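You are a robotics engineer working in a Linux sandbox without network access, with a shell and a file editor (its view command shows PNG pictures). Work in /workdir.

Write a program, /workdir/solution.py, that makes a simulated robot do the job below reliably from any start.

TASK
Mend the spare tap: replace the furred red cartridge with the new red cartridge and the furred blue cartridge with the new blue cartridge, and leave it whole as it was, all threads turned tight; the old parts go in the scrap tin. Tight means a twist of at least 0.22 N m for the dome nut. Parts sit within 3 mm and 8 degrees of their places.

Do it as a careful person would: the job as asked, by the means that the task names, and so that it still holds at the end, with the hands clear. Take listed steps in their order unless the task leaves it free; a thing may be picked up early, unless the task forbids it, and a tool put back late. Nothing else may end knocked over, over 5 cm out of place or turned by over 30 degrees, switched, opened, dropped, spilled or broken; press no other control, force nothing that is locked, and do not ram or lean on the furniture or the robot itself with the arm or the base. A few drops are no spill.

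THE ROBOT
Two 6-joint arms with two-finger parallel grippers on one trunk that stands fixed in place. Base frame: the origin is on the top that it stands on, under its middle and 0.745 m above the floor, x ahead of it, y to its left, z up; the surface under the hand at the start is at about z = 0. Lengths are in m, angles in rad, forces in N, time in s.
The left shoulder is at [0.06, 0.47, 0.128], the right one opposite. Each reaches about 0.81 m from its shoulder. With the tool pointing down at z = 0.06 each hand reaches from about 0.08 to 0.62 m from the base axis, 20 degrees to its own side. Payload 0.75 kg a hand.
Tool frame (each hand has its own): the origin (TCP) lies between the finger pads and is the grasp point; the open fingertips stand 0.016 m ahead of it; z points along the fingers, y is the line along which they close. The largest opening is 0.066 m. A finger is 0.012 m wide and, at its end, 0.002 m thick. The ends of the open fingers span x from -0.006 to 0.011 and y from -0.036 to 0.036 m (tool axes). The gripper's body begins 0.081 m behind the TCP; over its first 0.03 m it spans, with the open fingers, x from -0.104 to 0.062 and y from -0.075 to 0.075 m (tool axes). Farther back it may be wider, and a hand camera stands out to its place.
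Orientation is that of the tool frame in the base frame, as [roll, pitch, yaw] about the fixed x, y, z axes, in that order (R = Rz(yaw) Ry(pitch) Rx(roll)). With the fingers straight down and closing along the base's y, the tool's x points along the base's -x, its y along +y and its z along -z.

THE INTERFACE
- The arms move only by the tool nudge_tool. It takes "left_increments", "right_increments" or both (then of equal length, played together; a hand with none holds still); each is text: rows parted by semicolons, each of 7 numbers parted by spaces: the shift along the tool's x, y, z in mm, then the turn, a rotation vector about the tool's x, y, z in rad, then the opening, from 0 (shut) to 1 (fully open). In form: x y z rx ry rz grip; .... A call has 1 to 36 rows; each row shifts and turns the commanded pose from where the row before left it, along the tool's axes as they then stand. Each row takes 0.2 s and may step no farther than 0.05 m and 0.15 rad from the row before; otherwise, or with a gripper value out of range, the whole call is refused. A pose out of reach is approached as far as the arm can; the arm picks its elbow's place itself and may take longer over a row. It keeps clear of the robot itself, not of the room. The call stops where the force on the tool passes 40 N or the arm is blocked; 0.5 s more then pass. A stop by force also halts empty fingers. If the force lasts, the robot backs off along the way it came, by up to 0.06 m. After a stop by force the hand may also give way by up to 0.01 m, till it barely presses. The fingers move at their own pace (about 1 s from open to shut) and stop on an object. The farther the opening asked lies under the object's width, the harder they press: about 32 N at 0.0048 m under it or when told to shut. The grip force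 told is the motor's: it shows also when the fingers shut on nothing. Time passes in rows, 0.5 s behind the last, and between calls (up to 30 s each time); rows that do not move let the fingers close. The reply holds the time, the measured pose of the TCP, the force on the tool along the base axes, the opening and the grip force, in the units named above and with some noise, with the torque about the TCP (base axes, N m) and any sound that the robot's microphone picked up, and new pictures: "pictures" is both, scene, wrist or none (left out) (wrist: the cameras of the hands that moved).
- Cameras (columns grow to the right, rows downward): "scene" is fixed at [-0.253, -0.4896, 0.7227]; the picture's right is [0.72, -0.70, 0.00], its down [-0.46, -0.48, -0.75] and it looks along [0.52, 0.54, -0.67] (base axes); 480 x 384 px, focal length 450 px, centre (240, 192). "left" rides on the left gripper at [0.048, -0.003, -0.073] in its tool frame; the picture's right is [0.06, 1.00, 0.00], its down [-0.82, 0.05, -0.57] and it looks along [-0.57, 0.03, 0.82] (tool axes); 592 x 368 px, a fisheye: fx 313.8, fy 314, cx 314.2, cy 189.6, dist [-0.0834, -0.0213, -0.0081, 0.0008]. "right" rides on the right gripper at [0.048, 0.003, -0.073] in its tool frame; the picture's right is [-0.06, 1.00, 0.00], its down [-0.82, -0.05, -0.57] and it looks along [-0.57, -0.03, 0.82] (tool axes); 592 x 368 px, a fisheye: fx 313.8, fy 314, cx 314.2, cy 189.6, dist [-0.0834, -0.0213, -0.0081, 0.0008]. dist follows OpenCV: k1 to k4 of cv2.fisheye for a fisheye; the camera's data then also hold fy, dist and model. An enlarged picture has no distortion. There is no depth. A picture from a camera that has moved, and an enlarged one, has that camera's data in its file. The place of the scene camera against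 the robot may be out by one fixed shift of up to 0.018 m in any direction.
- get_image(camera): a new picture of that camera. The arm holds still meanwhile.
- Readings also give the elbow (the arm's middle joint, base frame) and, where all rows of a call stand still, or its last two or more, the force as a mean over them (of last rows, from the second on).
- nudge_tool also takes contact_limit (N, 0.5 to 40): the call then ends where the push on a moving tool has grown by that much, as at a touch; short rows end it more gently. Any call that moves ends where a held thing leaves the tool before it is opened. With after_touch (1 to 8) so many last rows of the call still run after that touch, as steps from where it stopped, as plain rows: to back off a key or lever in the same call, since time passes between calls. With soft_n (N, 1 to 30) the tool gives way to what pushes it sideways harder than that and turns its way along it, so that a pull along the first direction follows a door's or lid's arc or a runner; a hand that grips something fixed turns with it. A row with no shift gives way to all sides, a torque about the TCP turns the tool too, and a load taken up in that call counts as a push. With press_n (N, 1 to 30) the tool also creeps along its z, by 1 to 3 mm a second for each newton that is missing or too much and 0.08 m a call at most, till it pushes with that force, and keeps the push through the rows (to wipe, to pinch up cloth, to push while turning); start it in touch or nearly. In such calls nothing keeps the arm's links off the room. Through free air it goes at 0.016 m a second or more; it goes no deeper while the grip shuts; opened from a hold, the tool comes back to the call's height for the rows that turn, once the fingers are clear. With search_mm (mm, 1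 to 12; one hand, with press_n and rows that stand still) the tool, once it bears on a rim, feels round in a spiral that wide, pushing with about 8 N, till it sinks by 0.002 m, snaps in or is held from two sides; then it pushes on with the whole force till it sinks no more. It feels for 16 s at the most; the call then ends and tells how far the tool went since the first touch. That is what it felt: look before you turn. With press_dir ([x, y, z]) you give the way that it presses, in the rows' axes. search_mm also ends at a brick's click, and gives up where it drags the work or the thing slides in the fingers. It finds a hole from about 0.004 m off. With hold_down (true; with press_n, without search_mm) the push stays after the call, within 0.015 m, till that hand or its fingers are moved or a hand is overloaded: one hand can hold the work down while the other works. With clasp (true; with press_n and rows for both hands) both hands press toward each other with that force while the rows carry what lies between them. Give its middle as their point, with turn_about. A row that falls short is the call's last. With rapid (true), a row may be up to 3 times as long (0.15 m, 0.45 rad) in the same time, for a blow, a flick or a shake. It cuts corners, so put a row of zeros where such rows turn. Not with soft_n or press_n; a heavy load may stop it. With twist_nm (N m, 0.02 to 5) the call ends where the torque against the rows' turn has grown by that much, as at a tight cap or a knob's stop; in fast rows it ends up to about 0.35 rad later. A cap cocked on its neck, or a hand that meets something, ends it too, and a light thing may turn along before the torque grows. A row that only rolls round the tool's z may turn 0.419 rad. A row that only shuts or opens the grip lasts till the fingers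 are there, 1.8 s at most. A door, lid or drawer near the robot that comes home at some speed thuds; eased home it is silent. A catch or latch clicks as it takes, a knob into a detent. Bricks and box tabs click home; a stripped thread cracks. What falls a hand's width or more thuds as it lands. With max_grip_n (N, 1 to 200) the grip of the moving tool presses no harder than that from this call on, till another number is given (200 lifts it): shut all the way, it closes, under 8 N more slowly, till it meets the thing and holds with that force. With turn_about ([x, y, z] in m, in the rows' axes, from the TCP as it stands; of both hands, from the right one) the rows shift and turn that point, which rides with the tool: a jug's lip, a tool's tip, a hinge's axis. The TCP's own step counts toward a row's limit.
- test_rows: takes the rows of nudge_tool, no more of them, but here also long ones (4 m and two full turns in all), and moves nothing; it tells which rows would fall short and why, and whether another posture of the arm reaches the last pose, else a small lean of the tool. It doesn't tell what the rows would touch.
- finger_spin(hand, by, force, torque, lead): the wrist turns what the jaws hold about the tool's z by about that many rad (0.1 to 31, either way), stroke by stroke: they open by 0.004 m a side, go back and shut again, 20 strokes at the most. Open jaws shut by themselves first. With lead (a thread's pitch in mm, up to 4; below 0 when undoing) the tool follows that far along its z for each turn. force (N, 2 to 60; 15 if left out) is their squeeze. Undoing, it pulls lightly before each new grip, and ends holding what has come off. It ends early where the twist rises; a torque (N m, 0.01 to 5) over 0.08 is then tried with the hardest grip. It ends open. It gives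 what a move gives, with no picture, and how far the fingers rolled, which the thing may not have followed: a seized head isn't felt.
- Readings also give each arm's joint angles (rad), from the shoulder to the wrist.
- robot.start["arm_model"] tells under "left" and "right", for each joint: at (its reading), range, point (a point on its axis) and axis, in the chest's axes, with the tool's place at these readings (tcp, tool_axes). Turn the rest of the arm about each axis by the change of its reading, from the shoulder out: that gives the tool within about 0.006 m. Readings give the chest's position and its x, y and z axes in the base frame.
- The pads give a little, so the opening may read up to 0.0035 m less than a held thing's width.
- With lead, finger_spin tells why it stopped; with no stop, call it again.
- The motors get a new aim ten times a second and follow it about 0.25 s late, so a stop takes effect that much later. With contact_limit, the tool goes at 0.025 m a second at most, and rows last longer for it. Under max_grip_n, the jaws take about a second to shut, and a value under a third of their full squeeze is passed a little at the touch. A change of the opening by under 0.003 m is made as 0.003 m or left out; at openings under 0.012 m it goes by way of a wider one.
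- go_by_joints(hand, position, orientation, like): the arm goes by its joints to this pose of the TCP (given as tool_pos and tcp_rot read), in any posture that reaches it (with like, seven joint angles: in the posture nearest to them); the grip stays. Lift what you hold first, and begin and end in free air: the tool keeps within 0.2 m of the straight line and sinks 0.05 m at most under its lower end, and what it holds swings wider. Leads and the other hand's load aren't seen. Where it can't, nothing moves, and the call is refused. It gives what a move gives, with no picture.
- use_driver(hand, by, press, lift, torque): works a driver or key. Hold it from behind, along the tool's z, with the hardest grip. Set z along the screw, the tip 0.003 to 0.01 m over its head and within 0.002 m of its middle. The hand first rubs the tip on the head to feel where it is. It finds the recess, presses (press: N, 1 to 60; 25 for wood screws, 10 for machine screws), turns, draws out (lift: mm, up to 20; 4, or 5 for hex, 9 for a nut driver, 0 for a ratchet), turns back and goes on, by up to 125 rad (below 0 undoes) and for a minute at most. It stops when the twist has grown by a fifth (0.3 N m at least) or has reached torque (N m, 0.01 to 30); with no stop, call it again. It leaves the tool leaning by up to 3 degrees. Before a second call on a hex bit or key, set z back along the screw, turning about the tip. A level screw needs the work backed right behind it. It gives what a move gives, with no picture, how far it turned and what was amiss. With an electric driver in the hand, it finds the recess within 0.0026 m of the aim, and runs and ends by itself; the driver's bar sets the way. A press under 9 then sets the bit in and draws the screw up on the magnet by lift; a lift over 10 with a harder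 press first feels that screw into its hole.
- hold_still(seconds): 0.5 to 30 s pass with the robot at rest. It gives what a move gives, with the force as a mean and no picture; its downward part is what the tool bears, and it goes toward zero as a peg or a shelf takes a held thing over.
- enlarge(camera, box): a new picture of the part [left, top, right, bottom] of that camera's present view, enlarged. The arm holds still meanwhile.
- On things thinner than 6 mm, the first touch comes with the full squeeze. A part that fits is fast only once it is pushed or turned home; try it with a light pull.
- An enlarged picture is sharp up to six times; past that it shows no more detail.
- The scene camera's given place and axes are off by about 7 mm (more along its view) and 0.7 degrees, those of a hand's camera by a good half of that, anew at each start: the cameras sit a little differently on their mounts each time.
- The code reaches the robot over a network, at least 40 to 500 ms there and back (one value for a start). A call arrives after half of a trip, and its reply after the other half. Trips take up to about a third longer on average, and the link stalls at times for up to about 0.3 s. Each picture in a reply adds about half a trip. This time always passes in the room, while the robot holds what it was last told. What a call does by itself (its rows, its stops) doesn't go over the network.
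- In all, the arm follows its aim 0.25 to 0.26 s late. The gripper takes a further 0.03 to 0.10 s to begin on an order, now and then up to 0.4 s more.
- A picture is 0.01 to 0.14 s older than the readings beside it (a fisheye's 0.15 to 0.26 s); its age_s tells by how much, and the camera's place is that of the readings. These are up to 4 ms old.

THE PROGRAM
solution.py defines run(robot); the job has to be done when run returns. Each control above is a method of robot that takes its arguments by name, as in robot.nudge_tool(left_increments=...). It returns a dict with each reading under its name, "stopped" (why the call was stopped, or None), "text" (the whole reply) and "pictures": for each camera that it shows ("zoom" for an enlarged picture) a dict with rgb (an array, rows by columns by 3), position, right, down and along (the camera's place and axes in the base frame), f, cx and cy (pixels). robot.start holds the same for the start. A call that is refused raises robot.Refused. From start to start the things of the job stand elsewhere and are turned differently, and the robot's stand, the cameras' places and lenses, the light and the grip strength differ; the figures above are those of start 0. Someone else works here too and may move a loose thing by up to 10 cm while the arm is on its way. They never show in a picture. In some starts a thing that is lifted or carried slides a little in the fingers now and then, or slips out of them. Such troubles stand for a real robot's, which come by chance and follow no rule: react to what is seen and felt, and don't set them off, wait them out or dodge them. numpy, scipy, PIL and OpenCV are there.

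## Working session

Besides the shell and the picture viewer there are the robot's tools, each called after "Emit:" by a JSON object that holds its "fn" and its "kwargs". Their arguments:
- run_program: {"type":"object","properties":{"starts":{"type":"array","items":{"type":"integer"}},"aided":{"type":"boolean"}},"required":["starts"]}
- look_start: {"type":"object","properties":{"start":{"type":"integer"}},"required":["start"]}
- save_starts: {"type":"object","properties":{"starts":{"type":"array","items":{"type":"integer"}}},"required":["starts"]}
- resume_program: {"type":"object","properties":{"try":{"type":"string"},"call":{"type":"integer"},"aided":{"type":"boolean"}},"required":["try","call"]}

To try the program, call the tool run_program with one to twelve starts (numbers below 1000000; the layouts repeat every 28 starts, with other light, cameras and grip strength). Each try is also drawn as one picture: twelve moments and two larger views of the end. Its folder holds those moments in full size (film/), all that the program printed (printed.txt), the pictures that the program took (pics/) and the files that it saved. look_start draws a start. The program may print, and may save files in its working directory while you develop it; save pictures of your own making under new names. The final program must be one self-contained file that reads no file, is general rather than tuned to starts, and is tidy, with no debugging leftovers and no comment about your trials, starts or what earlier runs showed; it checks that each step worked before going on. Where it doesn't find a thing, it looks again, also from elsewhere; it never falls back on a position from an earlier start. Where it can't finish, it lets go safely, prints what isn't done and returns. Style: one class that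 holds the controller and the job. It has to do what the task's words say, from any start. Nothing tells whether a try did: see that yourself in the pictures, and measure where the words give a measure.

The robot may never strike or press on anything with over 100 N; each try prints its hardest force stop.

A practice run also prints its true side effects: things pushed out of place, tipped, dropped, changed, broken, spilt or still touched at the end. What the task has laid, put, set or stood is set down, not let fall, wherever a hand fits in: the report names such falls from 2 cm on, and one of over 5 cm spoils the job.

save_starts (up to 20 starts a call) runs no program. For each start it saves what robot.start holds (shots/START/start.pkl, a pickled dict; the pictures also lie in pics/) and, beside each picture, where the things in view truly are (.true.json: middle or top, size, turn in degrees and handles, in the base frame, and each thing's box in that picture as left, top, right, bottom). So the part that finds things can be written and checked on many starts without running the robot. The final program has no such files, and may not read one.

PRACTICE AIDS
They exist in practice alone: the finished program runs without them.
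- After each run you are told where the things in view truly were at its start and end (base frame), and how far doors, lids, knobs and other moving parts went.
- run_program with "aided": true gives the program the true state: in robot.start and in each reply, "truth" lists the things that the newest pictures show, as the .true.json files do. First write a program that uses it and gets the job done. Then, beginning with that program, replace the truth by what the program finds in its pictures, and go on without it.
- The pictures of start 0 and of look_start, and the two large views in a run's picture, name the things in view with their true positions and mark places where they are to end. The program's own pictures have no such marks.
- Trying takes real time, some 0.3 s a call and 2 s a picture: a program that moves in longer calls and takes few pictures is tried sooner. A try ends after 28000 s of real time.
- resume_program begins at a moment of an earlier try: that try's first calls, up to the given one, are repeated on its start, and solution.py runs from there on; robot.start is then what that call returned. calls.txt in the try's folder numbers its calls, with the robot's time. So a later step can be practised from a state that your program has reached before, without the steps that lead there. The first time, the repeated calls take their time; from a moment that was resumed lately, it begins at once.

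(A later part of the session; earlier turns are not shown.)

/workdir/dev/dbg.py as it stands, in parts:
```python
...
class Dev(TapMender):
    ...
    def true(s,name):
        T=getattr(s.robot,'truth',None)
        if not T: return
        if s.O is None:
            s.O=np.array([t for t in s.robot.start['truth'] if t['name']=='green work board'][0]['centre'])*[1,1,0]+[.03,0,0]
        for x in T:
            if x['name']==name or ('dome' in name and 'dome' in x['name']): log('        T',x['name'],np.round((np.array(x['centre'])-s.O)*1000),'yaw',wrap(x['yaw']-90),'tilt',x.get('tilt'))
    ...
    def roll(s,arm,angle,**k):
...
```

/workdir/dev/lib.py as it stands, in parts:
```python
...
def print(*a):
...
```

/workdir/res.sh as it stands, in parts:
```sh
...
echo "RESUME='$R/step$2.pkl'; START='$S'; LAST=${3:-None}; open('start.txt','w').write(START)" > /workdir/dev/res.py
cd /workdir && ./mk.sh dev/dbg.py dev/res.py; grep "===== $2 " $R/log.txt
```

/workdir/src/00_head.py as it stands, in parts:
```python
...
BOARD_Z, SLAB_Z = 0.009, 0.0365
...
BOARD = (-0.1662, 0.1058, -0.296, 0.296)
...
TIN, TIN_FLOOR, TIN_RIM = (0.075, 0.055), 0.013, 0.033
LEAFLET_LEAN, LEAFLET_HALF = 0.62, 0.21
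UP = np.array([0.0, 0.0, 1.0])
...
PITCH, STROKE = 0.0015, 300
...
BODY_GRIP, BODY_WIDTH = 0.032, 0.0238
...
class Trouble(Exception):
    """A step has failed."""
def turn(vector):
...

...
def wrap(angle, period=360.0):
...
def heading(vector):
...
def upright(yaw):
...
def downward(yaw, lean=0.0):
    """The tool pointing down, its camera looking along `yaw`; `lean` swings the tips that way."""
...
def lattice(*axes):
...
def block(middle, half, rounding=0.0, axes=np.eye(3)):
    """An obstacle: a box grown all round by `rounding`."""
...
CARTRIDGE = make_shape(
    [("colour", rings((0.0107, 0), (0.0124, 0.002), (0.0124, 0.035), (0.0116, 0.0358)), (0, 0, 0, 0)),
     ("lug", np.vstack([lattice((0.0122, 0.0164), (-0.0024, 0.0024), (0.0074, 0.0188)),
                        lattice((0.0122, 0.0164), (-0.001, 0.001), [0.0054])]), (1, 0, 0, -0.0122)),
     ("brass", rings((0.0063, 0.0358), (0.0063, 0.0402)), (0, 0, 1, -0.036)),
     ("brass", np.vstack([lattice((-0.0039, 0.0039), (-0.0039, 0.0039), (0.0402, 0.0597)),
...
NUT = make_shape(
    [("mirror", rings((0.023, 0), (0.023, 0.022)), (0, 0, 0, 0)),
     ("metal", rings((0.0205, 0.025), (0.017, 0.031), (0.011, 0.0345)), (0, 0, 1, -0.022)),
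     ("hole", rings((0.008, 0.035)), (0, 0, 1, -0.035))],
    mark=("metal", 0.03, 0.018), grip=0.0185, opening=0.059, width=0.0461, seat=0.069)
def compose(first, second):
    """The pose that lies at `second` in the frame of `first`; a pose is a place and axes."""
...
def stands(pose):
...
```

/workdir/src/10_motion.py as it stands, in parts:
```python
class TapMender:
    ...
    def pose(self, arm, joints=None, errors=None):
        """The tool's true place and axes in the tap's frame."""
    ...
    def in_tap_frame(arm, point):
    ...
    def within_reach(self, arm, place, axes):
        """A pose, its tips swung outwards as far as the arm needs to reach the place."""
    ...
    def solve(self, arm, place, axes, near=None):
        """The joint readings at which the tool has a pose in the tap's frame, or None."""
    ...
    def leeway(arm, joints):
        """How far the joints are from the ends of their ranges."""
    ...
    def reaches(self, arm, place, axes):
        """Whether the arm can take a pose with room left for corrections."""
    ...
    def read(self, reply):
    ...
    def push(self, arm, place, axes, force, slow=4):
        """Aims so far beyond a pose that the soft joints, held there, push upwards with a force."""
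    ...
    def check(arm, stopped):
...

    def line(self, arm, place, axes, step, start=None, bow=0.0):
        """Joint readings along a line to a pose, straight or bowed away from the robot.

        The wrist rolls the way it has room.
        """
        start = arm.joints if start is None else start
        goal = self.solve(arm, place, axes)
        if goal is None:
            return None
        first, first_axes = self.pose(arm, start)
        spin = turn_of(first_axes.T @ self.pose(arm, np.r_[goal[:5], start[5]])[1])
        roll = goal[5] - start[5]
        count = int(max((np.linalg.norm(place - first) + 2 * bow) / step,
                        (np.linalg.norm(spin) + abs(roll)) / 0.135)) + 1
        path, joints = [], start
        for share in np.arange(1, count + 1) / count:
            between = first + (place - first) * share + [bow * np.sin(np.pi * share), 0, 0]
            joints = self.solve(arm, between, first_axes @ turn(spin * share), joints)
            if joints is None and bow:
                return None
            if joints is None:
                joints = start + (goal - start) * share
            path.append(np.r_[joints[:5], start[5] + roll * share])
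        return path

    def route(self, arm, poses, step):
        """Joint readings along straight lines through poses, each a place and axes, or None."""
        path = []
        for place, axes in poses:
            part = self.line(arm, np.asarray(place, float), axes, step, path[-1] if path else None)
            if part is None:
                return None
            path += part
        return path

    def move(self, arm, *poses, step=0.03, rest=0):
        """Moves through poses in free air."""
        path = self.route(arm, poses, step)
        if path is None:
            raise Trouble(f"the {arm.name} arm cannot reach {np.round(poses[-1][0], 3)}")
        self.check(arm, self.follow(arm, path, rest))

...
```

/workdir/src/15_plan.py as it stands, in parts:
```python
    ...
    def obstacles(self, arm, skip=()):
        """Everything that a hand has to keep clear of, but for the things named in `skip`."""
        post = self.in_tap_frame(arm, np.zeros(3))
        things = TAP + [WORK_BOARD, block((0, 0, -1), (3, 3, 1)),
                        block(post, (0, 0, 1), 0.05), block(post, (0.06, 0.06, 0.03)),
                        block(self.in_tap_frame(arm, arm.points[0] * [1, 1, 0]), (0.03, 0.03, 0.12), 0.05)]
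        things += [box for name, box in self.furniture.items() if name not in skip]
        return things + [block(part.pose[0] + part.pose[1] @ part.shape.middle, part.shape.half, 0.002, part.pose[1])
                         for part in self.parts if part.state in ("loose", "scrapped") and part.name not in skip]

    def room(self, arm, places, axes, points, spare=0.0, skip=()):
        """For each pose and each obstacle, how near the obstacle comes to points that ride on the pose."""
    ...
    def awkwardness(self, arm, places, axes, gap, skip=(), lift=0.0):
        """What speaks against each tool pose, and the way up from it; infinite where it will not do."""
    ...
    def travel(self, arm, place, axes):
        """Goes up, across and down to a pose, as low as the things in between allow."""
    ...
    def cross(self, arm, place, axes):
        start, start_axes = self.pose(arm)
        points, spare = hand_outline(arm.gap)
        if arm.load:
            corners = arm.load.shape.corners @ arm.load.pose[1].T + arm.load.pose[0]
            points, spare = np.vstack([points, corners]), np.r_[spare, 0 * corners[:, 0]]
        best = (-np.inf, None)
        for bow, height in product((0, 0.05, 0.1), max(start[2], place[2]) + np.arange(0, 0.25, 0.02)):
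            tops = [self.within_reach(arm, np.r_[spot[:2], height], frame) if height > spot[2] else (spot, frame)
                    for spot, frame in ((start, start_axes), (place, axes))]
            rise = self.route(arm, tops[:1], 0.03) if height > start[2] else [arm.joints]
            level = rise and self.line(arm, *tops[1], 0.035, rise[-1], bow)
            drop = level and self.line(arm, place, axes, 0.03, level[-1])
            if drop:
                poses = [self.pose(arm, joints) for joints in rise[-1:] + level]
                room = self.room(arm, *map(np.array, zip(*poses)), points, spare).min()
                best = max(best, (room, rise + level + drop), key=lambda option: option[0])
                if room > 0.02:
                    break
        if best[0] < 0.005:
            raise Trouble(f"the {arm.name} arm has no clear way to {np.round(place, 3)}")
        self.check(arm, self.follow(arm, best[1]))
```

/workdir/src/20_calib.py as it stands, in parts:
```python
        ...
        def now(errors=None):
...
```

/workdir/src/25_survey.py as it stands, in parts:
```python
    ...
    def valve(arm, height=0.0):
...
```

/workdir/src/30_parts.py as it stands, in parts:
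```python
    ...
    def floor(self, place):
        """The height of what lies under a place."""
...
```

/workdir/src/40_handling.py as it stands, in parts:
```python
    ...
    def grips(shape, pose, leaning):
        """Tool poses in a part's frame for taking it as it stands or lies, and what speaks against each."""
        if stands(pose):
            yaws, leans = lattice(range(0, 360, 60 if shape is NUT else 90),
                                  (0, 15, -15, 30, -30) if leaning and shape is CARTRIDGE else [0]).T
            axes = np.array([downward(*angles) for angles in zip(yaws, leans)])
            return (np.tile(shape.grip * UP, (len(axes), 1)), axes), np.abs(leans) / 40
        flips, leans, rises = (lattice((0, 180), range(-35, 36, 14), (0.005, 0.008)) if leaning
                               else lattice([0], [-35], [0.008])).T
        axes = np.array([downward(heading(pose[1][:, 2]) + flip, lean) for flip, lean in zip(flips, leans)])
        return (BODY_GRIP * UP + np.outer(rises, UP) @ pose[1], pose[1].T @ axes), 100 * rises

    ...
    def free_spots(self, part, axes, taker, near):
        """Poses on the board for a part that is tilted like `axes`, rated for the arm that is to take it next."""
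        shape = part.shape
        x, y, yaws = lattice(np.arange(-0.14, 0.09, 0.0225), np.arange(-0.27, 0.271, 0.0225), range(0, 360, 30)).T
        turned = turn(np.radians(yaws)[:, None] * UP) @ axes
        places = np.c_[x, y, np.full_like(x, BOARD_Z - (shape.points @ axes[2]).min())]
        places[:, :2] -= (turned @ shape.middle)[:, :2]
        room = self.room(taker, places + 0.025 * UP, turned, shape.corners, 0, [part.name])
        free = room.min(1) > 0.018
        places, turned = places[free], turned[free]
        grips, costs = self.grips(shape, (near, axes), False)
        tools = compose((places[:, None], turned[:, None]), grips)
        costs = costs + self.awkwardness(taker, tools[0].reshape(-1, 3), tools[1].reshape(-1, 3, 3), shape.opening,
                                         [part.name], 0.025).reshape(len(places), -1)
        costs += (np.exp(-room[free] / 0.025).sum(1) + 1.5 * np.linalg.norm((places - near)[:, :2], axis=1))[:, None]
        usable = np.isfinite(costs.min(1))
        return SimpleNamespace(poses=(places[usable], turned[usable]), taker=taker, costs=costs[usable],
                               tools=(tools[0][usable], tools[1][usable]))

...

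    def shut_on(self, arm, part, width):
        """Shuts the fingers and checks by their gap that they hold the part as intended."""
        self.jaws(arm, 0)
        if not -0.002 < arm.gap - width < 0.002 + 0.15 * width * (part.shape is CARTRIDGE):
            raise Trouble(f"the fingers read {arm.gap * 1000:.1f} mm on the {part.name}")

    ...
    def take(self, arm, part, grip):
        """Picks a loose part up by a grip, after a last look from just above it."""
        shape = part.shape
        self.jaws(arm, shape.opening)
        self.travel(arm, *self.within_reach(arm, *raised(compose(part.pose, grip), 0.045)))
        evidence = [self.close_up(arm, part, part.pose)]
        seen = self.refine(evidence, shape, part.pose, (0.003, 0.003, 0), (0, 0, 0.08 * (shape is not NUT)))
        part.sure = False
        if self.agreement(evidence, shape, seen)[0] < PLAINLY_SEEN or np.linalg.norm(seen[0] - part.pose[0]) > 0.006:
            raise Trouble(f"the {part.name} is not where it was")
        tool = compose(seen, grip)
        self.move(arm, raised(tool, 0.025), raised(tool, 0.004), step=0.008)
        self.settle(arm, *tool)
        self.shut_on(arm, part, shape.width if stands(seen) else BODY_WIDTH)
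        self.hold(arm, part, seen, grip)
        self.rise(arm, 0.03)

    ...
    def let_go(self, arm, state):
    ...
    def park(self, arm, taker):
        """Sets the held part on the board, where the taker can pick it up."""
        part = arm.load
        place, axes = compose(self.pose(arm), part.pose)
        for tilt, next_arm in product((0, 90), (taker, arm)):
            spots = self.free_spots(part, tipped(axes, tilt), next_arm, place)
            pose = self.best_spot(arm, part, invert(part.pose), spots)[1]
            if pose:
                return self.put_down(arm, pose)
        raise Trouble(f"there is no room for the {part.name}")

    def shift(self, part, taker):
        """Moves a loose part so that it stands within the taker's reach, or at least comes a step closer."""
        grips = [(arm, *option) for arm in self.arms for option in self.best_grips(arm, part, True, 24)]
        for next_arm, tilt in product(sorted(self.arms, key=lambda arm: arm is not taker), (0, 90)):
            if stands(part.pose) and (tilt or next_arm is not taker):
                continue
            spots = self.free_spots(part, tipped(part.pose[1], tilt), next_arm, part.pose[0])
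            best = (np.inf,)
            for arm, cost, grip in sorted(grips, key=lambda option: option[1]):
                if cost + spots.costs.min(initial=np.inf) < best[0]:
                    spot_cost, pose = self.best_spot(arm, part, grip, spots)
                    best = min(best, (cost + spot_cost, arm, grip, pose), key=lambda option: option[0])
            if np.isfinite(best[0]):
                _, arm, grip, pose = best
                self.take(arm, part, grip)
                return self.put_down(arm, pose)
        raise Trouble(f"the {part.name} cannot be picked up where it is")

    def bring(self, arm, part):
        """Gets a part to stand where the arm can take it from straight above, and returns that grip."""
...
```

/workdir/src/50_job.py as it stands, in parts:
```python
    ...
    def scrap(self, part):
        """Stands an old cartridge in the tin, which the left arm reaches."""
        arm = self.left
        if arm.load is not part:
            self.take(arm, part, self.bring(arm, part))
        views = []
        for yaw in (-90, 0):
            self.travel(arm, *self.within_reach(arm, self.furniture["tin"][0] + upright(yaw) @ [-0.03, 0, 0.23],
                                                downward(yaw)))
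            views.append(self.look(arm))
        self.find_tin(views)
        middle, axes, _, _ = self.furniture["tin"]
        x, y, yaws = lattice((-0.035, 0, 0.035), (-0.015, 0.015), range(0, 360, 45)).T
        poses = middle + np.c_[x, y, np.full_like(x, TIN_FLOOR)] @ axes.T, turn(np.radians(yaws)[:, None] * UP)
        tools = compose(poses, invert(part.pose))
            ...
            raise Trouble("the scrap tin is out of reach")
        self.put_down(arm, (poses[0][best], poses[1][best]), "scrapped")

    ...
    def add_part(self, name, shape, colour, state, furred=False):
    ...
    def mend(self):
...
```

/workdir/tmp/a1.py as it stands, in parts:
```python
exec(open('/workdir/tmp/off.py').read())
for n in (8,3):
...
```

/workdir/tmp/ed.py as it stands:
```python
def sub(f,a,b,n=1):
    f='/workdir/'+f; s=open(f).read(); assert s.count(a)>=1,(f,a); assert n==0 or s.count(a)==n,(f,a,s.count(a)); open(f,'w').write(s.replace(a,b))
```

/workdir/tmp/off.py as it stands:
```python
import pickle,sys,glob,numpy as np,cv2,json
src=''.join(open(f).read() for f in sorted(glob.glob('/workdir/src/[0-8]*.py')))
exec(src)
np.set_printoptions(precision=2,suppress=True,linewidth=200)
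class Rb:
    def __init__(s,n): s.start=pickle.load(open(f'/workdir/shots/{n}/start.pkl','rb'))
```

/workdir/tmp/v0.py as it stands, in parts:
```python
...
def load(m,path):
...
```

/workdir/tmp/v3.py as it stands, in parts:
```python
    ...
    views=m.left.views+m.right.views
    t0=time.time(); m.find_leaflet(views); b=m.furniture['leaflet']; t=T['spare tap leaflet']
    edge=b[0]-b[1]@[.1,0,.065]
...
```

```bash
cd /workdir && cat > tmp/dry.py <<'E'
exec(open('/workdir/tmp/off.py').read())
import time
def fmt(pose):
    p,A=pose; return f"{np.round(p*1000).astype(int)} yaw={heading(A[:,0]):.0f} z={np.round(A[:,2]*57.3).astype(int)}"
def truth(n):
    T={}
    for f in glob.glob(f'/workdir/shots/{n}/pics/*true.json'):
        J=json.load(open(f))
        for t in (J if isinstance(J,list) else J['things']): T[t['name']]=t
    return T
class Dry(TapMender):
    verbose=False
    def __init__(s,n,seed=0,moves=0):
        super().__init__(Rb(n)); s.T=truth(n); s.rng=np.random.default_rng(seed+1000*n); s.trouble=[]; s.takes=0; s.moves=moves; s.notes=[]; s.minroom=1
        s.O=np.array(s.T['green work board']['centre'])*[1,1,0]+[.03,0,0]
    def say(s,*a):
        s.notes.append(' '.join(map(str,a)))
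        if s.verbose: print(*a)
    def find_tap(s):
        for a in s.arms: a.errors[12:15]=s.O; a.errors[:6]=np.radians(s.rng.normal(0,[.1,.4,.4,2,1,2])); a.expected=a.errors.copy()
    def calibrate(s,arm):
        side=arm.side
        s.travel(arm, np.array([0.02, 0.35 * side, 0.2]), downward(90 * side, -22))
        for y, height, yaw in ((0.16, 0.24, -90), (0.09, 0.26, 0), (0.09, 0.175, 0), (0.09, 0.175, 80),(0.09, 0.175, -90), (0.09, 0.175, -170), (0.2, 0.125, -100)):
            s.move(arm, s.within_reach(arm, [0, y * side, height], downward(yaw * side)))
    def take_stock(s):
        s.furniture['tin']=block((0,.228,0),(*TIN,TIN_RIM))
        L=s.T.get('spare tap leaflet',dict(centre=s.O+[.27,0,0],yaw=-90)); lean=turn([0,LEAFLET_LEAN,0]); axes=upright(L['yaw']+90); place=(np.array(L['centre'])-s.O)*[1,1,0]-axes[:,0]*.0965
        s.furniture["leaflet"] = block(place + axes @ lean @ [0.1, 0, 0.065], (0.1, LEAFLET_HALF + 0.01, 0.265),0.0, axes @ lean)
        for p in s.parts:
            if p.state=='lost':
                t=s.T.get(p.name)
                if t is None: s.say('unknown',p.name); t=dict(centre=s.O+[.09,-.05,.04],yaw=0,tilt=0)
                A=upright(t['yaw']-90)
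                if t['tilt']>30: A=upright(t['yaw']+90*s.rng.choice([1,-1]))@turn([0,np.radians(min(t['tilt'],180-t['tilt'])),0])@upright(s.rng.choice([90,-90]))
                p.pose=np.array(t['centre'])-s.O-A@p.shape.middle,A; p.state='loose'; s.say(p.name,fmt(p.pose))
    def follow(s,arm,path,*a,**k):
        arm.aside=False; arm.joints=path[-1]; 
    def jaws(s,arm,gap,force=200): arm.gap=gap
    def shut_on(s,arm,part,width): arm.gap=width
    def rest(s,*a): pass
    def look(s,*a,**k): return None
    def close_up(s,*a,**k): return None
    def find_tin(s,v): pass
    def recheck_tap(s,a): pass
    def agreement(s,*a): return np.ones(2)
    def refine(s,ev,shape,pose,*a,**k): return pose[0]+s.rng.normal(0,.001,3)*[1,1,0],upright(s.rng.normal(0,2))@pose[1]
    def fit_anyhow(s,ev,shape,mark,r): return s.now.pose
    def inspect(s,part): s.now=part; return super().inspect(part)
    def look_in_hand(s,arm):
        p=arm.load; p.pose=p.pose[0]+s.rng.normal(0,.001,3)*[1,0,1],turn([0,s.rng.normal(0,.02)*(p.shape is CARTRIDGE),0])@p.pose[1]
    def settle(s,arm,place,axes,*a,**k): s.push(arm,place,axes,0)
    def drive(s,arm,place,axes,limit,**k):
        short={4:.012,8:.008}.get(limit,0)
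        if limit==4 and abs(abs(place[1])-.09)<.005 and abs(place[0])<.005: short=.004
        s.push(arm,place+short*UP,axes,0); return short
    def unscrew(s,arm,nut): s.roll(arm,-STROKE); assert s.leeway(arm,arm.joints)>0
    def screw_on(s,arm,tool): s.let_go(arm,'fitted')
    def press_on(s,arm,tool): s.let_go(arm,'fitted'); s.move(arm,(s.valve(arm,.18),tool[1]))
    def find(s,part):
        if part.state=='loose' and s.inspect(part): return
        raise Trouble('cannot inspect '+part.name+fmt(part.pose))
    def disturb(s,part):
        for _ in range(200):
            d=s.rng.uniform(.02,.1)*upright(s.rng.uniform(0,360))[:,0]; A=upright(s.rng.uniform(-40,40))@part.pose[1]; P=part.pose[0]+d
            mid=P+A@part.shape.middle; P[2]=s.floor(mid)-(part.shape.points@A[2]).min()
            if s.floor(mid)<.01 and s.room(s.left,P[None]+.02*UP,A[None],part.shape.points,0,[part.name]).min()>.005:
                part.pose=P,A; part.sure=False; s.say('MOVED',part.name,fmt(part.pose)); return
    def take(s,arm,part,grip):
        if s.rng.random()<s.moves and part.name not in s.trouble:
            s.disturb(part); s.trouble.append(part.name); raise Trouble('moved')
        s.takes+=1; s.say('take',arm.name,part.name,fmt(compose(part.pose,grip))); super().take(arm,part,grip)
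    def put_down(s,arm,pose,state='loose'):
        s.say('put',arm.name,arm.load.name,fmt(pose)); super().put_down(arm,pose,state)
    def persist(s,step,*things):
        def wrapped(*t):
            try: return step(*t)
            except Trouble as e:
                if str(e)!='moved': s.say('TROUBLE',step.__name__,e); s.bad.append(f'{step.__name__}: {e}')
                raise
        return super().persist(wrapped,*things)
def go(n,seed=0,moves=0,verbose=False,cls=Dry):
    t0=time.time(); m=cls(n,seed,moves); m.bad=[]; m.verbose=verbose; m.mend()
    ok=all(p.state==('scrapped' if p.furred else 'fitted') for p in m.parts)
    print(n,seed,'ok' if ok else 'FAILED',m.O[:2],'takes',m.takes,f'{time.time()-t0:.0f}s',m.bad[:3],flush=True)
    if not ok and not verbose: print('\n'.join('      '+l for l in m.notes if l.startswith('MOVED'))[-200:])
    return m
if __name__=='__main__':
    np.set_printoptions(precision=3)
    ns=eval(sys.argv[1]); 
    for n in ns: go(n,int(sys.argv[2]),float(sys.argv[3]),len(ns)==1)
E
export OMP_NUM_THREADS=1; (python3 tmp/dry.py "range(0,28,2)" 0 0 > tmp/a.txt 2>&1 & python3 tmp/dry.py "range(1,28,2)" 0 0 > tmp/b.txt 2>&1; wait); cat tmp/a.txt tmp/b.txt | cut -c1-250
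```

```text
Traceback (most recent call last):
  File "/workdir/tmp/dry.py", line 91, in <module>
    for n in ns: go(n,int(sys.argv[2]),float(sys.argv[3]),len(ns)==1)
                 ~~^^^^^^^^^^^^^^^^^^^^^^^^^^^^^^^^^^^^^^^^^^^^^^^^^^
  File "/workdir/tmp/dry.py", line 83, in go
    t0=time.time(); m=cls(n,seed,moves); m.bad=[]; m.verbose=verbose; m.mend()
                                                                      ~~~~~~^^
  File "<string>", line 1517, in mend
  File "<string>", line 1522, in work_through
  File "/workdir/tmp/dry.py", line 81, in persist
    return super().persist(wrapped,*things)
           ~~~~~~~~~~~~~~~^^^^^^^^^^^^^^^^^
  File "<string>", line 1484, in persist
  File "/workdir/tmp/dry.py", line 77, in wrapped
    try: return step(*t)
                ~~~~^^^^
  File "<string>", line 1439, in remove
  File "<string>", line 1276, in bring
  File "<string>", line 1247, in park
  File "<string>", line 1172, in free_spots
ValueError: cannot reshape array of size 0 into shape (0,newaxis)
1 0 ok [ 0.36 -0.05] takes 8 6s []
3 0 ok [0.31 0.  ] takes 8 6s []
5 0 ok [ 0.36 -0.05] takes 8 7s []
Stopped because the new blue cartridge cannot be picked up where it is. Not done: fetching the new blue cartridge, taking off the cold tap head, taking off the cold dome nut, taking off the furred blue cartridge, scrapping the furred blue cartridge, 
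7 0 FAILED [0.36 0.  ] takes 4 9s ['bring: the new blue cartridge cannot be picked up where it is', 'bring: the new blue cartridge cannot be picked up where it is', 'bring: the new blue cartridge cannot be picked up where it is']

Stopped because the new blue cartridge cannot be picked up where it is. Not done: fetching the new blue cartridge, taking off the cold tap head, taking off the cold dome nut, taking off the furred blue cartridge, scrapping the furred blue cartridge, 
9 0 FAILED [0.31 0.  ] takes 4 14s ['bring: the new blue cartridge cannot be picked up where it is', 'bring: the new blue cartridge cannot be picked up where it is', 'bring: the new blue cartridge cannot be picked up where it is']

11 0 ok [0.31 0.  ] takes 8 7s []
Stopped because the left arm has no clear way to [-0.14  -0.088  0.113]. Not done: scrapping the furred blue cartridge, fitting the new blue cartridge, fitting the cold dome nut, fitting the cold tap head.
13 0 FAILED [0.26 0.  ] takes 10 15s ['scrap: the left arm has no clear way to [-0.14  -0.088  0.113]', 'scrap: the left arm has no clear way to [-0.14  -0.088  0.113]', 'scrap: the left arm has no clear way to [-0.14  -0.088  0.113]']

15 0 ok [ 0.31 -0.05] takes 9 9s []
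17 0 ok [0.26 0.  ] takes 8 13s []
19 0 ok [ 0.36 -0.05] takes 10 13s []
Traceback (most recent call last):
  File "/workdir/tmp/dry.py", line 91, in <module>
    for n in ns: go(n,int(sys.argv[2]),float(sys.argv[3]),len(ns)==1)
                 ~~^^^^^^^^^^^^^^^^^^^^^^^^^^^^^^^^^^^^^^^^^^^^^^^^^^
  File "/workdir/tmp/dry.py", line 83, in go
    t0=time.time(); m=cls(n,seed,moves); m.bad=[]; m.verbose=verbose; m.mend()
                                                                      ~~~~~~^^
  File "<string>", line 1517, in mend
  File "<string>", line 1522, in work_through
  File "/workdir/tmp/dry.py", line 81, in persist
    return super().persist(wrapped,*things)
           ~~~~~~~~~~~~~~~^^^^^^^^^^^^^^^^^
  File "<string>", line 1484, in persist
  File "/workdir/tmp/dry.py", line 77, in wrapped
    try: return step(*t)
                ~~~~^^^^
  File "<string>", line 1439, in remove
  File "<string>", line 1276, in bring
  File "<string>", line 1247, in park
  File "<string>", line 1172, in free_spots
ValueError: cannot reshape array of size 0 into shape (0,newaxis)
```

```bash
cd /workdir && export OMP_NUM_THREADS=1; for n in 0 21 7 9 13; do python3 tmp/dry.py "[$n]" 0 0 2>&1 | grep -vE "^ |Trace" | cut -c1-160 | uniq | head -24; done
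```

```text
new red cartridge [-128 -222    9] yaw=152 z=[ 0  0 57]
new blue cartridge [128  28  11] yaw=-142 z=[ 32 -41  25]
take right new red cartridge [-128 -222   68] yaw=-118 z=[  0   0 -57]
put right new red cartridge [-138  134    9] yaw=152 z=[ 0  0 57]
put left hot tap head [-140  270    9] yaw=-0 z=[ 0  0 57]
ValueError: cannot reshape array of size 0 into shape (0,newaxis)
new red cartridge [-102 -197    9] yaw=-138 z=[ 0  0 57]
new blue cartridge [ 95 -48   9] yaw=-123 z=[ 0  0 57]
take right new red cartridge [-102 -197   68] yaw=-48 z=[  0   0 -57]
put right new red cartridge [-140  133    9] yaw=102 z=[ 0  0 57]
put left hot tap head [-140  270    9] yaw=-0 z=[ 0  0 57]
ValueError: cannot reshape array of size 0 into shape (0,newaxis)
new red cartridge [-104 -181    9] yaw=103 z=[ 0  0 57]
new blue cartridge [100 -58   9] yaw=142 z=[ 0  0 57]
take right new red cartridge [-104 -181   68] yaw=13 z=[-14  -3 -55]
put right new red cartridge [-142  113    9] yaw=-17 z=[ 0  0 57]
put left hot tap head [-140  270    9] yaw=-0 z=[ 0  0 57]
put left hot dome nut [-140  180    9] yaw=-0 z=[ 0  0 57]
put left furred red cartridge [ 35 243  13] yaw=-90 z=[ 0  0 57]
take left new red cartridge [-142  113   68] yaw=-107 z=[  0   0 -57]
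take left hot dome nut [-140  180   28] yaw=-120 z=[  0   0 -57]
take left hot tap head [-140  270   29] yaw=180 z=[  0   0 -57]
TROUBLE bring the new blue cartridge cannot be picked up where it is
Stopped because the new blue cartridge cannot be picked up where it is. Not done: fetching the new blue cartridge, taking off the cold tap head, taking off the 
7 0 FAILED [0.36 0.  ] takes 4 9s ['bring: the new blue cartridge cannot be picked up where it is', 'bring: the new blue cartridge cannot be picked up where it 
new red cartridge [ -97 -200    9] yaw=-101 z=[ 0  0 57]
new blue cartridge [ 208 -187   11] yaw=77 z=[-56  13   0]
take right new red cartridge [ -97 -200   68] yaw=-101 z=[  0   0 -57]
put right new red cartridge [-141  -92    9] yaw=49 z=[ 0  0 57]
put left hot tap head [-140  247    9] yaw=-0 z=[ 0  0 57]
put left hot dome nut [-140  135    9] yaw=90 z=[ 0  0 57]
put left furred red cartridge [ 35 243  13] yaw=-90 z=[ 0  0 57]
take left new red cartridge [-141  -92   68] yaw=49 z=[  0   0 -57]
take left hot dome nut [-140  135   28] yaw=-150 z=[  0   0 -57]
take left hot tap head [-140  248   29] yaw=180 z=[  0   0 -57]
TROUBLE bring the new blue cartridge cannot be picked up where it is
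Stopped because the new blue cartridge cannot be picked up where it is. Not done: fetching the new blue cartridge, taking off the cold tap head, taking off the 
9 0 FAILED [0.31 0.  ] takes 4 14s ['bring: the new blue cartridge cannot be picked up where it is', 'bring: the new blue cartridge cannot be picked up where it
new red cartridge [ -82 -190    9] yaw=-73 z=[ 0  0 57]
new blue cartridge [   4 -178    9] yaw=134 z=[ 0  0 57]
take right new red cartridge [ -82 -190   68] yaw=-163 z=[ 14   4 -55]
put right new red cartridge [-142  135    9] yaw=-13 z=[ 0  0 57]
put left hot tap head [-140  270    9] yaw=-0 z=[ 0  0 57]
put left hot dome nut [-140  -90    9] yaw=150 z=[ 0  0 57]
put left furred red cartridge [ 35 243  13] yaw=-90 z=[ 0  0 57]
take left new red cartridge [-142  135   68] yaw=-103 z=[  0   0 -57]
take left hot dome nut [-140  -90   28] yaw=90 z=[  0   0 -57]
take left hot tap head [-140  270   29] yaw=180 z=[  0   0 -57]
take right new blue cartridge [   4 -178   68] yaw=134 z=[-10  11 -55]
put right new blue cartridge [  -5 -249    9] yaw=104 z=[ 0  0 57]
put right cold tap head [-140 -225    9] yaw=-150 z=[ 0  0 57]
put right cold dome nut [  85 -248    9] yaw=180 z=[ 0  0 57]
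put right furred blue cartridge [-140  -88    9] yaw=-90 z=[ 0  0 57]
take left furred blue cartridge [-140  -88   68] yaw=90 z=[  0   0 -57]
TROUBLE scrap the left arm has no clear way to [-0.14  -0.088  0.113]
take left furred blue cartridge [-140  -88   68] yaw=90 z=[  0   0 -57]
TROUBLE scrap the left arm has no clear way to [-0.14  -0.088  0.113]
take left furred blue cartridge [-140  -88   68] yaw=90 z=[  0   0 -57]
TROUBLE scrap the left arm has no clear way to [-0.14  -0.088  0.113]
take left furred blue cartridge [-140  -88   68] yaw=90 z=[  0   0 -57]
TROUBLE scrap the left arm has no clear way to [-0.14  -0.088  0.113]
take left furred blue cartridge [-140  -88   68] yaw=90 z=[  0   0 -57]
```

```bash
cd /workdir && cat > tmp/d2.py <<'E'
exec(open('/workdir/tmp/dry.py').read().split("if __name__")[0])
for n in range(28):
    T=truth(n); O=np.array(T['green work board']['centre'])*[1,1,0]+[.03,0,0]
    s=f'{n:2d} {O[:2]}'
    for k in ('new red cartridge','new blue cartridge','spare tap leaflet'):
        t=T.get(k); s+=f"  {k[4:8]} {np.round((np.array(t['centre'])-O)*1000).astype(int)} {t['yaw']:.0f} {t['tilt']}" if t else '  -'
    print(s)
E
python3 tmp/d2.py
```

```text
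 0 [ 0.26 -0.05]  red  [-130 -221   40] -118 0  blue [143   5  25] -142 64  e ta [252  58 133] -90 0
 1 [ 0.36 -0.05]  red  [-150 -199   40] -85 0  blue [ -47 -185   40] 5 0  e ta [271 -70 133] -93 0
 2 [0.26 0.  ]  red  [ -89 -198   40] 7 0  blue [ 155 -258   14] -91 90  e ta [269 111 133] -95 0
 3 [0.31 0.  ]  red  [ -83 -203   40] -132 0  blue [  85 -220   40] -164 0  e ta [239 104 133] -91 0
 4 [0.36 0.  ]  red  [ -61 -240   40] 39 0  blue [140 -36  16] 76 81  e ta [260 -10 133] -89 0
 5 [ 0.36 -0.05]  red  [ -88 -170   40] 152 0  blue [104 -85  40] 99 0  e ta [272 -42 133] -87 0
 6 [ 0.36 -0.05]  red  [-146 -197   40] -90 0  blue [92 93 40] 49 0  e ta [266 -81 133] -88 0
 7 [0.36 0.  ]  red  [-104 -179   40] -167 0  blue [ 98 -57  40] -128 0  e ta [280  10 133] -86 0
 8 [ 0.36 -0.05]  red  [-113 -185   40] 122 0  blue [106 -42  40] -88 0  e ta [289  40 133] -89 0
 9 [0.31 0.  ]  red  [ -97 -202   40] -11 0  blue [ 178 -178   11] 77 90  e ta [272  48 133] -92 0
10 [0.26 0.  ]  red  [ -76 -241   40] -19 0  blue [152  40  11] 103 90  e ta [283  22 133] -92 0
11 [0.31 0.  ]  red  [ -96 -225   40] 142 0  blue [  58 -256   40] -166 0  e ta [258 -56 133] -81 0
12 [0.31 0.  ]  red  [ -64 -253   40] 138 0  blue [  59 -175   40] -4 0  e ta [257  16 133] -84 0
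13 [0.26 0.  ]  red  [ -81 -192   40] 17 0  blue [   3 -177   40] -136 0  e ta [249 -26 133] -88 0
14 [0.26 0.  ]  red  [-144 -194   40] -44 0  blue [107 -30  40] 110 0  e ta [ 267 -112  133] -83 0
15 [ 0.31 -0.05]  red  [-147 -227   40] 40 0  blue [ 142 -168   11] 93 90  e ta [270 -18 133] -91 0
16 [0.36 0.  ]  red  [-116 -180   40] 45 0  blue [ -35 -199   40] 146 0  e ta [ 238 -104  133] -90 0
17 [0.26 0.  ]  red  [ -73 -213   40] -78 0  blue [ 101 -179   40] -88 0  e ta [278 -41 133] -94 0
18 [0.31 0.  ]  red  [ -72 -239   40] 108 0  blue [  87 -197   40] -36 0  e ta [265 -37 133] -88 0
19 [ 0.36 -0.05]  red  [ -75 -179   40] -49 0  blue [150 -84  14] -87 90  e ta [274  47 133] -89 0
20 [ 0.26 -0.05]  red  [-145 -211   40] -77 0  blue [141  15  14] 116 87  e ta [267 -17 133] -85 0
21 [ 0.26 -0.05]  red  [-103 -198   40] -48 0  blue [ 94 -50  40] -33 0  e ta [270 -89 133] -87 0
22 [0.36 0.  ]  red  [-136 -214   40] 69 0  blue [101 -96  40] -146 0  e ta [262 -82 133] -88 0
23 [0.31 0.  ]  red  [ -77 -246   40] 20 0  blue [ 159 -157   20] 91 76  e ta [271 -17 133] -89 0
24 [ 0.26 -0.05]  red  [-138 -189   40] -46 0  blue [149 -74  14] -92 90  e ta [273   2 133] -86 0
25 [0.31 0.  ]  red  [ -64 -244   40] -107 0  blue [  61 -259   40] -114 0  e ta [263   5 133] -81 0
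26 [ 0.36 -0.05]  red  [ -87 -186   40] -157 0  blue [99 89 40] 13 0  e ta [284 -99 133] -92 0
27 [0.31 0.  ]  red  [-138 -221   40] -114 0  blue [  62 -242   40] 65 0  e ta [250 -58 133] -96 0
```

```bash
cd /workdir && python3 - <<'E'
exec(open('/workdir/tmp/ed.py').read())
sub('tmp/dry.py',"A=upright(t['yaw']+90*s.rng.choice([1,-1]))@","A=upright(wrap(t['yaw']+90,180)*(abs(t['tilt']-64)>1))@")
E
cat > tmp/d3.py <<'E'
exec(open('/workdir/tmp/dry.py').read().split("if __name__")[0])
for n in (7,8,22,5,26,6):
    m=Dry(n); m.find_tap(); p=m.add_part('new blue cartridge',CARTRIDGE,'blue','lost'); m.take_stock()
    print(n,fmt(p.pose))
    yaws,leans,sides=lattice(range(0,360,15),(-45,-30,-15,0,15,30,45),(0,)).T
    axes=np.array([downward(y,l) for y,l in zip(yaws,leans)]); places=np.tile(p.pose[0]+p.shape.grip*UP,(len(axes),1))
    for a in m.arms:
        c=m.awkwardness(a,places,axes,.046,[p.name],.05)
        c=np.array([x if np.isfinite(x) and m.reaches(a,P,A) else np.inf for x,P,A in zip(c,places,axes)])
        print('  ',a.name,np.isfinite(c).sum(),[(int(yaws[i]),int(leans[i]),round(float(c[i]),2)) for i in np.argsort(c)[:14] if np.isfinite(c[i])])
E
python3 tmp/d3.py
```

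```text
7 [100 -58   9] yaw=142 z=[ 0  0 57]
   left 0 []
   right 15 [(300, -45, 0.27), (120, 45, 0.28), (300, -30, 0.31), (120, 30, 0.33), (285, -45, 0.36), (105, 45, 0.4), (285, -30, 0.42), (105, 30, 0.44), (285, -15, 0.46), (105, 15, 0.48), (300, -15, 0.62), (120, 15, 0.66), (315, -15, 0.69), (135, 15, 0.75)]
8 [108 -42   9] yaw=-178 z=[ 0  0 57]
   left 0 []
   right 52 [(120, 45, 0.18), (300, -30, 0.18), (120, 30, 0.19), (300, -45, 0.21), (300, -15, 0.23), (120, 15, 0.23), (285, -45, 0.24), (105, 45, 0.26), (0, 0, 0.28), (15, 0, 0.28), (285, -30, 0.29), (345, 0, 0.29), (195, 0, 0.29), (105, 30, 0.31)]
22 [102 -98   9] yaw=124 z=[ 0  0 57]
   left 0 []
   right 46 [(180, 0, 0.15), (195, 0, 0.19), (135, 30, 0.21), (165, 0, 0.21), (315, -15, 0.22), (135, 15, 0.23), (300, -30, 0.24), (120, 30, 0.24), (285, -45, 0.27), (0, 0, 0.27), (330, 0, 0.28), (120, 45, 0.29), (345, 0, 0.29), (105, 45, 0.3)]
5 [102 -85   9] yaw=9 z=[ 0  0 57]
   left 0 []
   right 59 [(165, 15, 0.11), (150, 15, 0.15), (180, 0, 0.16), (330, -15, 0.17), (135, 30, 0.17), (345, -15, 0.18), (135, 45, 0.21), (195, 0, 0.22), (150, 30, 0.23), (180, 15, 0.23), (120, 45, 0.24), (315, -30, 0.25), (300, -30, 0.25), (315, -15, 0.26)]
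26 [99 91  9] yaw=-77 z=[ 0  0 57]
   left 18 [(60, -45, 0.21), (240, 45, 0.25), (75, -45, 0.34), (60, -30, 0.38), (255, 45, 0.38), (240, 30, 0.4), (75, -30, 0.44), (255, 30, 0.49), (90, -30, 0.52), (270, 30, 0.54), (90, -15, 0.56), (270, 45, 0.56), (270, 15, 0.58), (90, -45, 0.59)]
   right 4 [(285, -45, 0.71), (105, 45, 0.76), (90, 30, 1.57), (270, -30, 1.58)]
6 [90 94  9] yaw=-41 z=[ 0  0 57]
   left 6 [(60, -45, 0.35), (240, 45, 0.41), (60, -30, 0.42), (240, 30, 0.47), (75, -45, 0.52), (255, 45, 0.58)]
   right 2 [(285, -45, 1.06), (105, 45, 1.13)]
```

```bash
cd /workdir && python3 - <<'E'
exec(open('/workdir/tmp/ed.py').read())
f='src/10_motion.py'
sub(f,'''    def line(self, arm, place, axes, step, start=None, bow=0.0):
        """Joint readings along a line to a pose, straight or bowed away from the robot.

        The wrist rolls the way it has room.
        """
        start = arm.joints if start is None else start
''','''    def line(self, arm, start, place, axes, step):
        """Joint readings along the straight line to a pose; the wrist rolls the way it has room."""
''')
sub(f,'''max((np.linalg.norm(place - first) + 2 * bow) / step,''','''max(np.linalg.norm(place - first) / step,''')
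sub(f,'''            between = first + (place - first) * share + [bow * np.sin(np.pi * share), 0, 0]
            joints = self.solve(arm, between, first_axes @ turn(spin * share), joints)
            if joints is None and bow:
                return None
''','''            joints = self.solve(arm, first + (place - first) * share, first_axes @ turn(spin * share), joints)
''')
sub(f,'''    def route(self, arm, poses, step):
        """Joint readings along straight lines through poses, each a place and axes, or None."""
        path = []
        for place, axes in poses:
            part = self.line(arm, np.asarray(place, float), axes, step, path[-1] if path else None)
''','''    def route(self, arm, start, poses, step=0.03):
        """Joint readings along straight lines through poses, each a place and axes, or None."""
        path = []
        for place, axes in poses:
            part = self.line(arm, path[-1] if path else start, np.asarray(place, float), axes, step)
''')
sub(f,'''    def move(self, arm, *poses, step=0.03, rest=0):
        """Moves through poses in free air."""
        path = self.route(arm, poses, step)
''','''    def move(self, arm, *poses, step=0.03):
        """Moves through poses in free air."""
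        path = self.route(arm, arm.joints, poses, step)
''')
sub(f,"self.check(arm, self.follow(arm, path, rest))","self.check(arm, self.follow(arm, path))")
f='src/15_plan.py'
s=open(f).read(); i=s.index("        best = (-np.inf, None)")
s=s[:i]+'''        ends, lowest, options = ((start, start_axes), (place, axes)), max(start[2], place[2]), []
        for detour, lift in product((0, 0.06, 0.12), np.arange(0, 0.25, 0.02)):
            tops = [self.within_reach(arm, np.r_[spot[:2], lowest + lift], frame) if lowest + lift > spot[2]
                    else (spot, frame) for spot, frame in ends]
            # A detour does its turning farther from the robot's post.
            between = [self.within_reach(arm, spot + [detour, 0, 0], frame) for spot, frame in tops if detour]
            rise = self.route(arm, arm.joints, tops[:1]) if lowest + lift > start[2] else [arm.joints]
            level = rise and self.route(arm, rise[-1], between + tops[1:], 0.035)
            drop = level and self.route(arm, level[-1], ends[1:])
            if drop:
                poses = [self.pose(arm, joints) for joints in rise[-1:] + level]
                room = self.room(arm, *map(np.array, zip(*poses)), points, spare).min()
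                if room > 0.005:
                    options.append((room - 0.01 * lift - 0.03 * detour, rise + level + drop))
                if room > 0.02:
                    break
        if not options:
            raise Trouble(f"the {arm.name} arm has no clear way to {np.round(place, 3)}")
        self.check(arm, self.follow(arm, max(options, key=lambda option: option[0])[1]))

'''
open(f,'w').write(s)
sub(f,'''        post = self.in_tap_frame(arm, np.zeros(3))
''','''        post, foot = self.in_tap_frame(arm, np.outer((0, 1), arm.points[0] * [1, 1, 0]))
''')
sub(f,'''                        block(self.in_tap_frame(arm, arm.points[0] * [1, 1, 0]), (0.03, 0.03, 0.12), 0.05)]''',
'''                        block(foot, (0.03, 0.03, 0.12), 0.05), block(foot, (0.07, 0.07, 0), 0.03)]''')
f='src/40_handling.py'
sub(f,'''            yaws, leans = lattice(range(0, 360, 60 if shape is NUT else 90),
                                  (0, 15, -15, 30, -30) if leaning and shape is CARTRIDGE else [0]).T
            axes = np.array([downward(*angles) for angles in zip(yaws, leans)])
            return (np.tile(shape.grip * UP, (len(axes), 1)), axes), np.abs(leans) / 40
''','''            flats = 60 if shape is NUT else 90
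            yaws, leans = (lattice(range(0, 360, 15), range(-45, 46, 15)) if leaning and shape is CARTRIDGE
                           else lattice(range(0, 360, flats), [0])).T
            axes = np.array([downward(*angles) for angles in zip(yaws, leans)])
            return (np.tile(shape.grip * UP, (len(axes), 1)), axes), (abs(leans) + 2 * abs(wrap(yaws, flats))) / 40
''')
sub(f,'''        """Poses on the board for a part that is tilted like `axes`, rated for the arm that is to take it next."""
        shape = part.shape
        x, y, yaws = lattice(np.arange(-0.14, 0.09, 0.0225), np.arange(-0.27, 0.271, 0.0225), range(0, 360, 30)).T
        turned = turn(np.radians(yaws)[:, None] * UP) @ axes
        places = np.c_[x, y, np.full_like(x, BOARD_Z - (shape.points @ axes[2]).min())]
''','''        """Poses on or beside the board for a part tilted like `axes`, rated for the arm that is to take it next."""
        shape = part.shape
        across = np.r_[-0.345, np.arange(-0.27, 0.271, 0.0225), 0.345]
        x, y, yaws = lattice(np.arange(-0.14, 0.09, 0.0225), across, range(0, 360, 30)).T
        turned = turn(np.radians(yaws)[:, None] * UP) @ axes
        places = np.c_[x, y, BOARD_Z * (np.abs(y) < BOARD[3]) - (shape.points @ axes[2]).min()]
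''')
sub(f,".reshape(len(places), -1)",".reshape(len(places), len(costs))")
sub(f,'''    def shut_on(self, arm, part, width):
        """Shuts the fingers and checks by their gap that they hold the part as intended."""
        self.jaws(arm, 0)
        if not -0.002 < arm.gap - width < 0.002 + 0.15 * width * (part.shape is CARTRIDGE):
''','''    def shut_on(self, arm, part, width, more=0.0):
        """Shuts the fingers and checks by their gap that they hold the part as intended."""
        self.jaws(arm, 0)
        if not -0.002 < arm.gap - width < 0.0025 + more:
''')
sub(f,'''        self.shut_on(arm, part, shape.width if stands(seen) else BODY_WIDTH)
''','''        if not stands(seen):
            self.shut_on(arm, part, BODY_WIDTH, 0.003)
        else:
            askew = shape is CARTRIDGE and np.abs(grip[1][:2, 1]).min() > 0.1
            self.shut_on(arm, part, shape.width, 0.003 * askew)
''')
sub(f,'''        for tilt, next_arm in product((0, 90), (taker, arm)):''','''        for tilt, next_arm in product((0, 90) if part.shape is CARTRIDGE else [0], (taker, arm)):''')
sub(f,'''                self.take(arm, part, grip)
                return self.put_down(arm, pose)
''','''                self.take(arm, part, grip)
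                self.put_down(arm, pose)
                part.sure = False
                return
''')
sub('dev/dbg.py',"def shut_on(s,arm,part,width):\n        try: super().shut_on(arm,part,width)","def shut_on(s,arm,part,*a):\n        try: super().shut_on(arm,part,*a)")
sub('tmp/dry.py',"def shut_on(s,arm,part,width)","def shut_on(s,arm,part,width,more=0)")
E
grep -n "rest=" src/*.py | grep "move(" ; export OMP_NUM_THREADS=1; (python3 tmp/dry.py "range(0,28,2)" 0 0 > tmp/a.txt 2>&1 & python3 tmp/dry.py "range(1,28,2)" 0 0 > tmp/b.txt 2>&1; wait); cat tmp/a.txt tmp/b.txt | cut -c1-200
```

```text
0 0 ok [ 0.26 -0.05] takes 9 14s []
Stopped because the right arm has no clear way to [-0.142  0.136  0.108]. Not done: fetching the new red cartridge, taking off the hot tap head, taking off the hot dome nut, taking off the furred red 
2 0 FAILED [0.26 0.  ] takes 1 10s ['bring: the right arm has no clear way to [-0.142  0.136  0.108]', 'bring: the right arm has no clear way to [-0.142  0.136  0.108]', 'bring: the right arm has no c

Stopped because the new blue cartridge cannot be picked up where it is. Not done: fetching the new blue cartridge, taking off the cold tap head, taking off the cold dome nut, taking off the furred blu
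4 0 FAILED [0.36 0.  ] takes 4 16s ['bring: the new blue cartridge cannot be picked up where it is', 'bring: the new blue cartridge cannot be picked up where it is', 'bring: the new blue cartridge can

6 0 ok [ 0.36 -0.05] takes 10 13s []
8 0 ok [ 0.36 -0.05] takes 8 9s []
Stopped because the left arm has no clear way to [-0.14  -0.088  0.113]. Not done: scrapping the furred blue cartridge, fitting the new blue cartridge, fitting the cold dome nut, fitting the cold tap 
10 0 FAILED [0.26 0.  ] takes 11 21s ['scrap: the left arm has no clear way to [-0.14  -0.088  0.113]', 'scrap: the left arm has no clear way to [-0.14  -0.088  0.113]', 'scrap: the left arm has no cl

12 0 ok [0.31 0.  ] takes 8 9s []
Stopped because the left arm has no clear way to [-0.14  -0.088  0.113]. Not done: scrapping the furred blue cartridge, fitting the new blue cartridge, fitting the cold dome nut, fitting the cold tap 
14 0 FAILED [0.26 0.  ] takes 9 13s ['scrap: the left arm has no clear way to [-0.14  -0.088  0.113]', 'scrap: the left arm has no clear way to [-0.14  -0.088  0.113]', 'scrap: the left arm has no cle

16 0 ok [0.36 0.  ] takes 8 8s []
18 0 ok [0.31 0.  ] takes 8 8s []
20 0 ok [ 0.26 -0.05] takes 10 19s []
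22 0 ok [0.36 0.  ] takes 8 9s []
24 0 ok [ 0.26 -0.05] takes 10 19s []
26 0 ok [ 0.36 -0.05] takes 9 10s []
1 0 ok [ 0.36 -0.05] takes 8 8s []
3 0 ok [0.31 0.  ] takes 8 8s []
5 0 ok [ 0.36 -0.05] takes 8 9s []
7 0 ok [0.36 0.  ] takes 9 10s []
Stopped because the new blue cartridge cannot be picked up where it is. Not done: fetching the new blue cartridge, taking off the cold tap head, taking off the cold dome nut, taking off the furred blu
9 0 FAILED [0.31 0.  ] takes 4 18s ['bring: the new blue cartridge cannot be picked up where it is', 'bring: the new blue cartridge cannot be picked up where it is', 'bring: the new blue cartridge can

11 0 ok [0.31 0.  ] takes 8 8s []
Stopped because the left arm has no clear way to [-0.14  -0.088  0.113]. Not done: scrapping the furred blue cartridge, fitting the new blue cartridge, fitting the cold dome nut, fitting the cold tap 
13 0 FAILED [0.26 0.  ] takes 10 14s ['scrap: the left arm has no clear way to [-0.14  -0.088  0.113]', 'scrap: the left arm has no clear way to [-0.14  -0.088  0.113]', 'scrap: the left arm has no cl

15 0 ok [ 0.31 -0.05] takes 10 16s []
Stopped because the left arm has no clear way to [-0.14  -0.088  0.113]. Not done: scrapping the furred blue cartridge, fitting the new blue cartridge, fitting the cold dome nut, fitting the cold tap 
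17 0 FAILED [0.26 0.  ] takes 9 14s ['scrap: the left arm has no clear way to [-0.14  -0.088  0.113]', 'scrap: the left arm has no clear way to [-0.14  -0.088  0.113]', 'scrap: the left arm has no cle

19 0 ok [ 0.36 -0.05] takes 10 17s []
21 0 ok [ 0.26 -0.05] takes 8 12s []
23 0 ok [0.31 0.  ] takes 10 20s []
25 0 ok [0.31 0.  ] takes 8 8s []
27 0 ok [0.31 0.  ] takes 8 8s []
```

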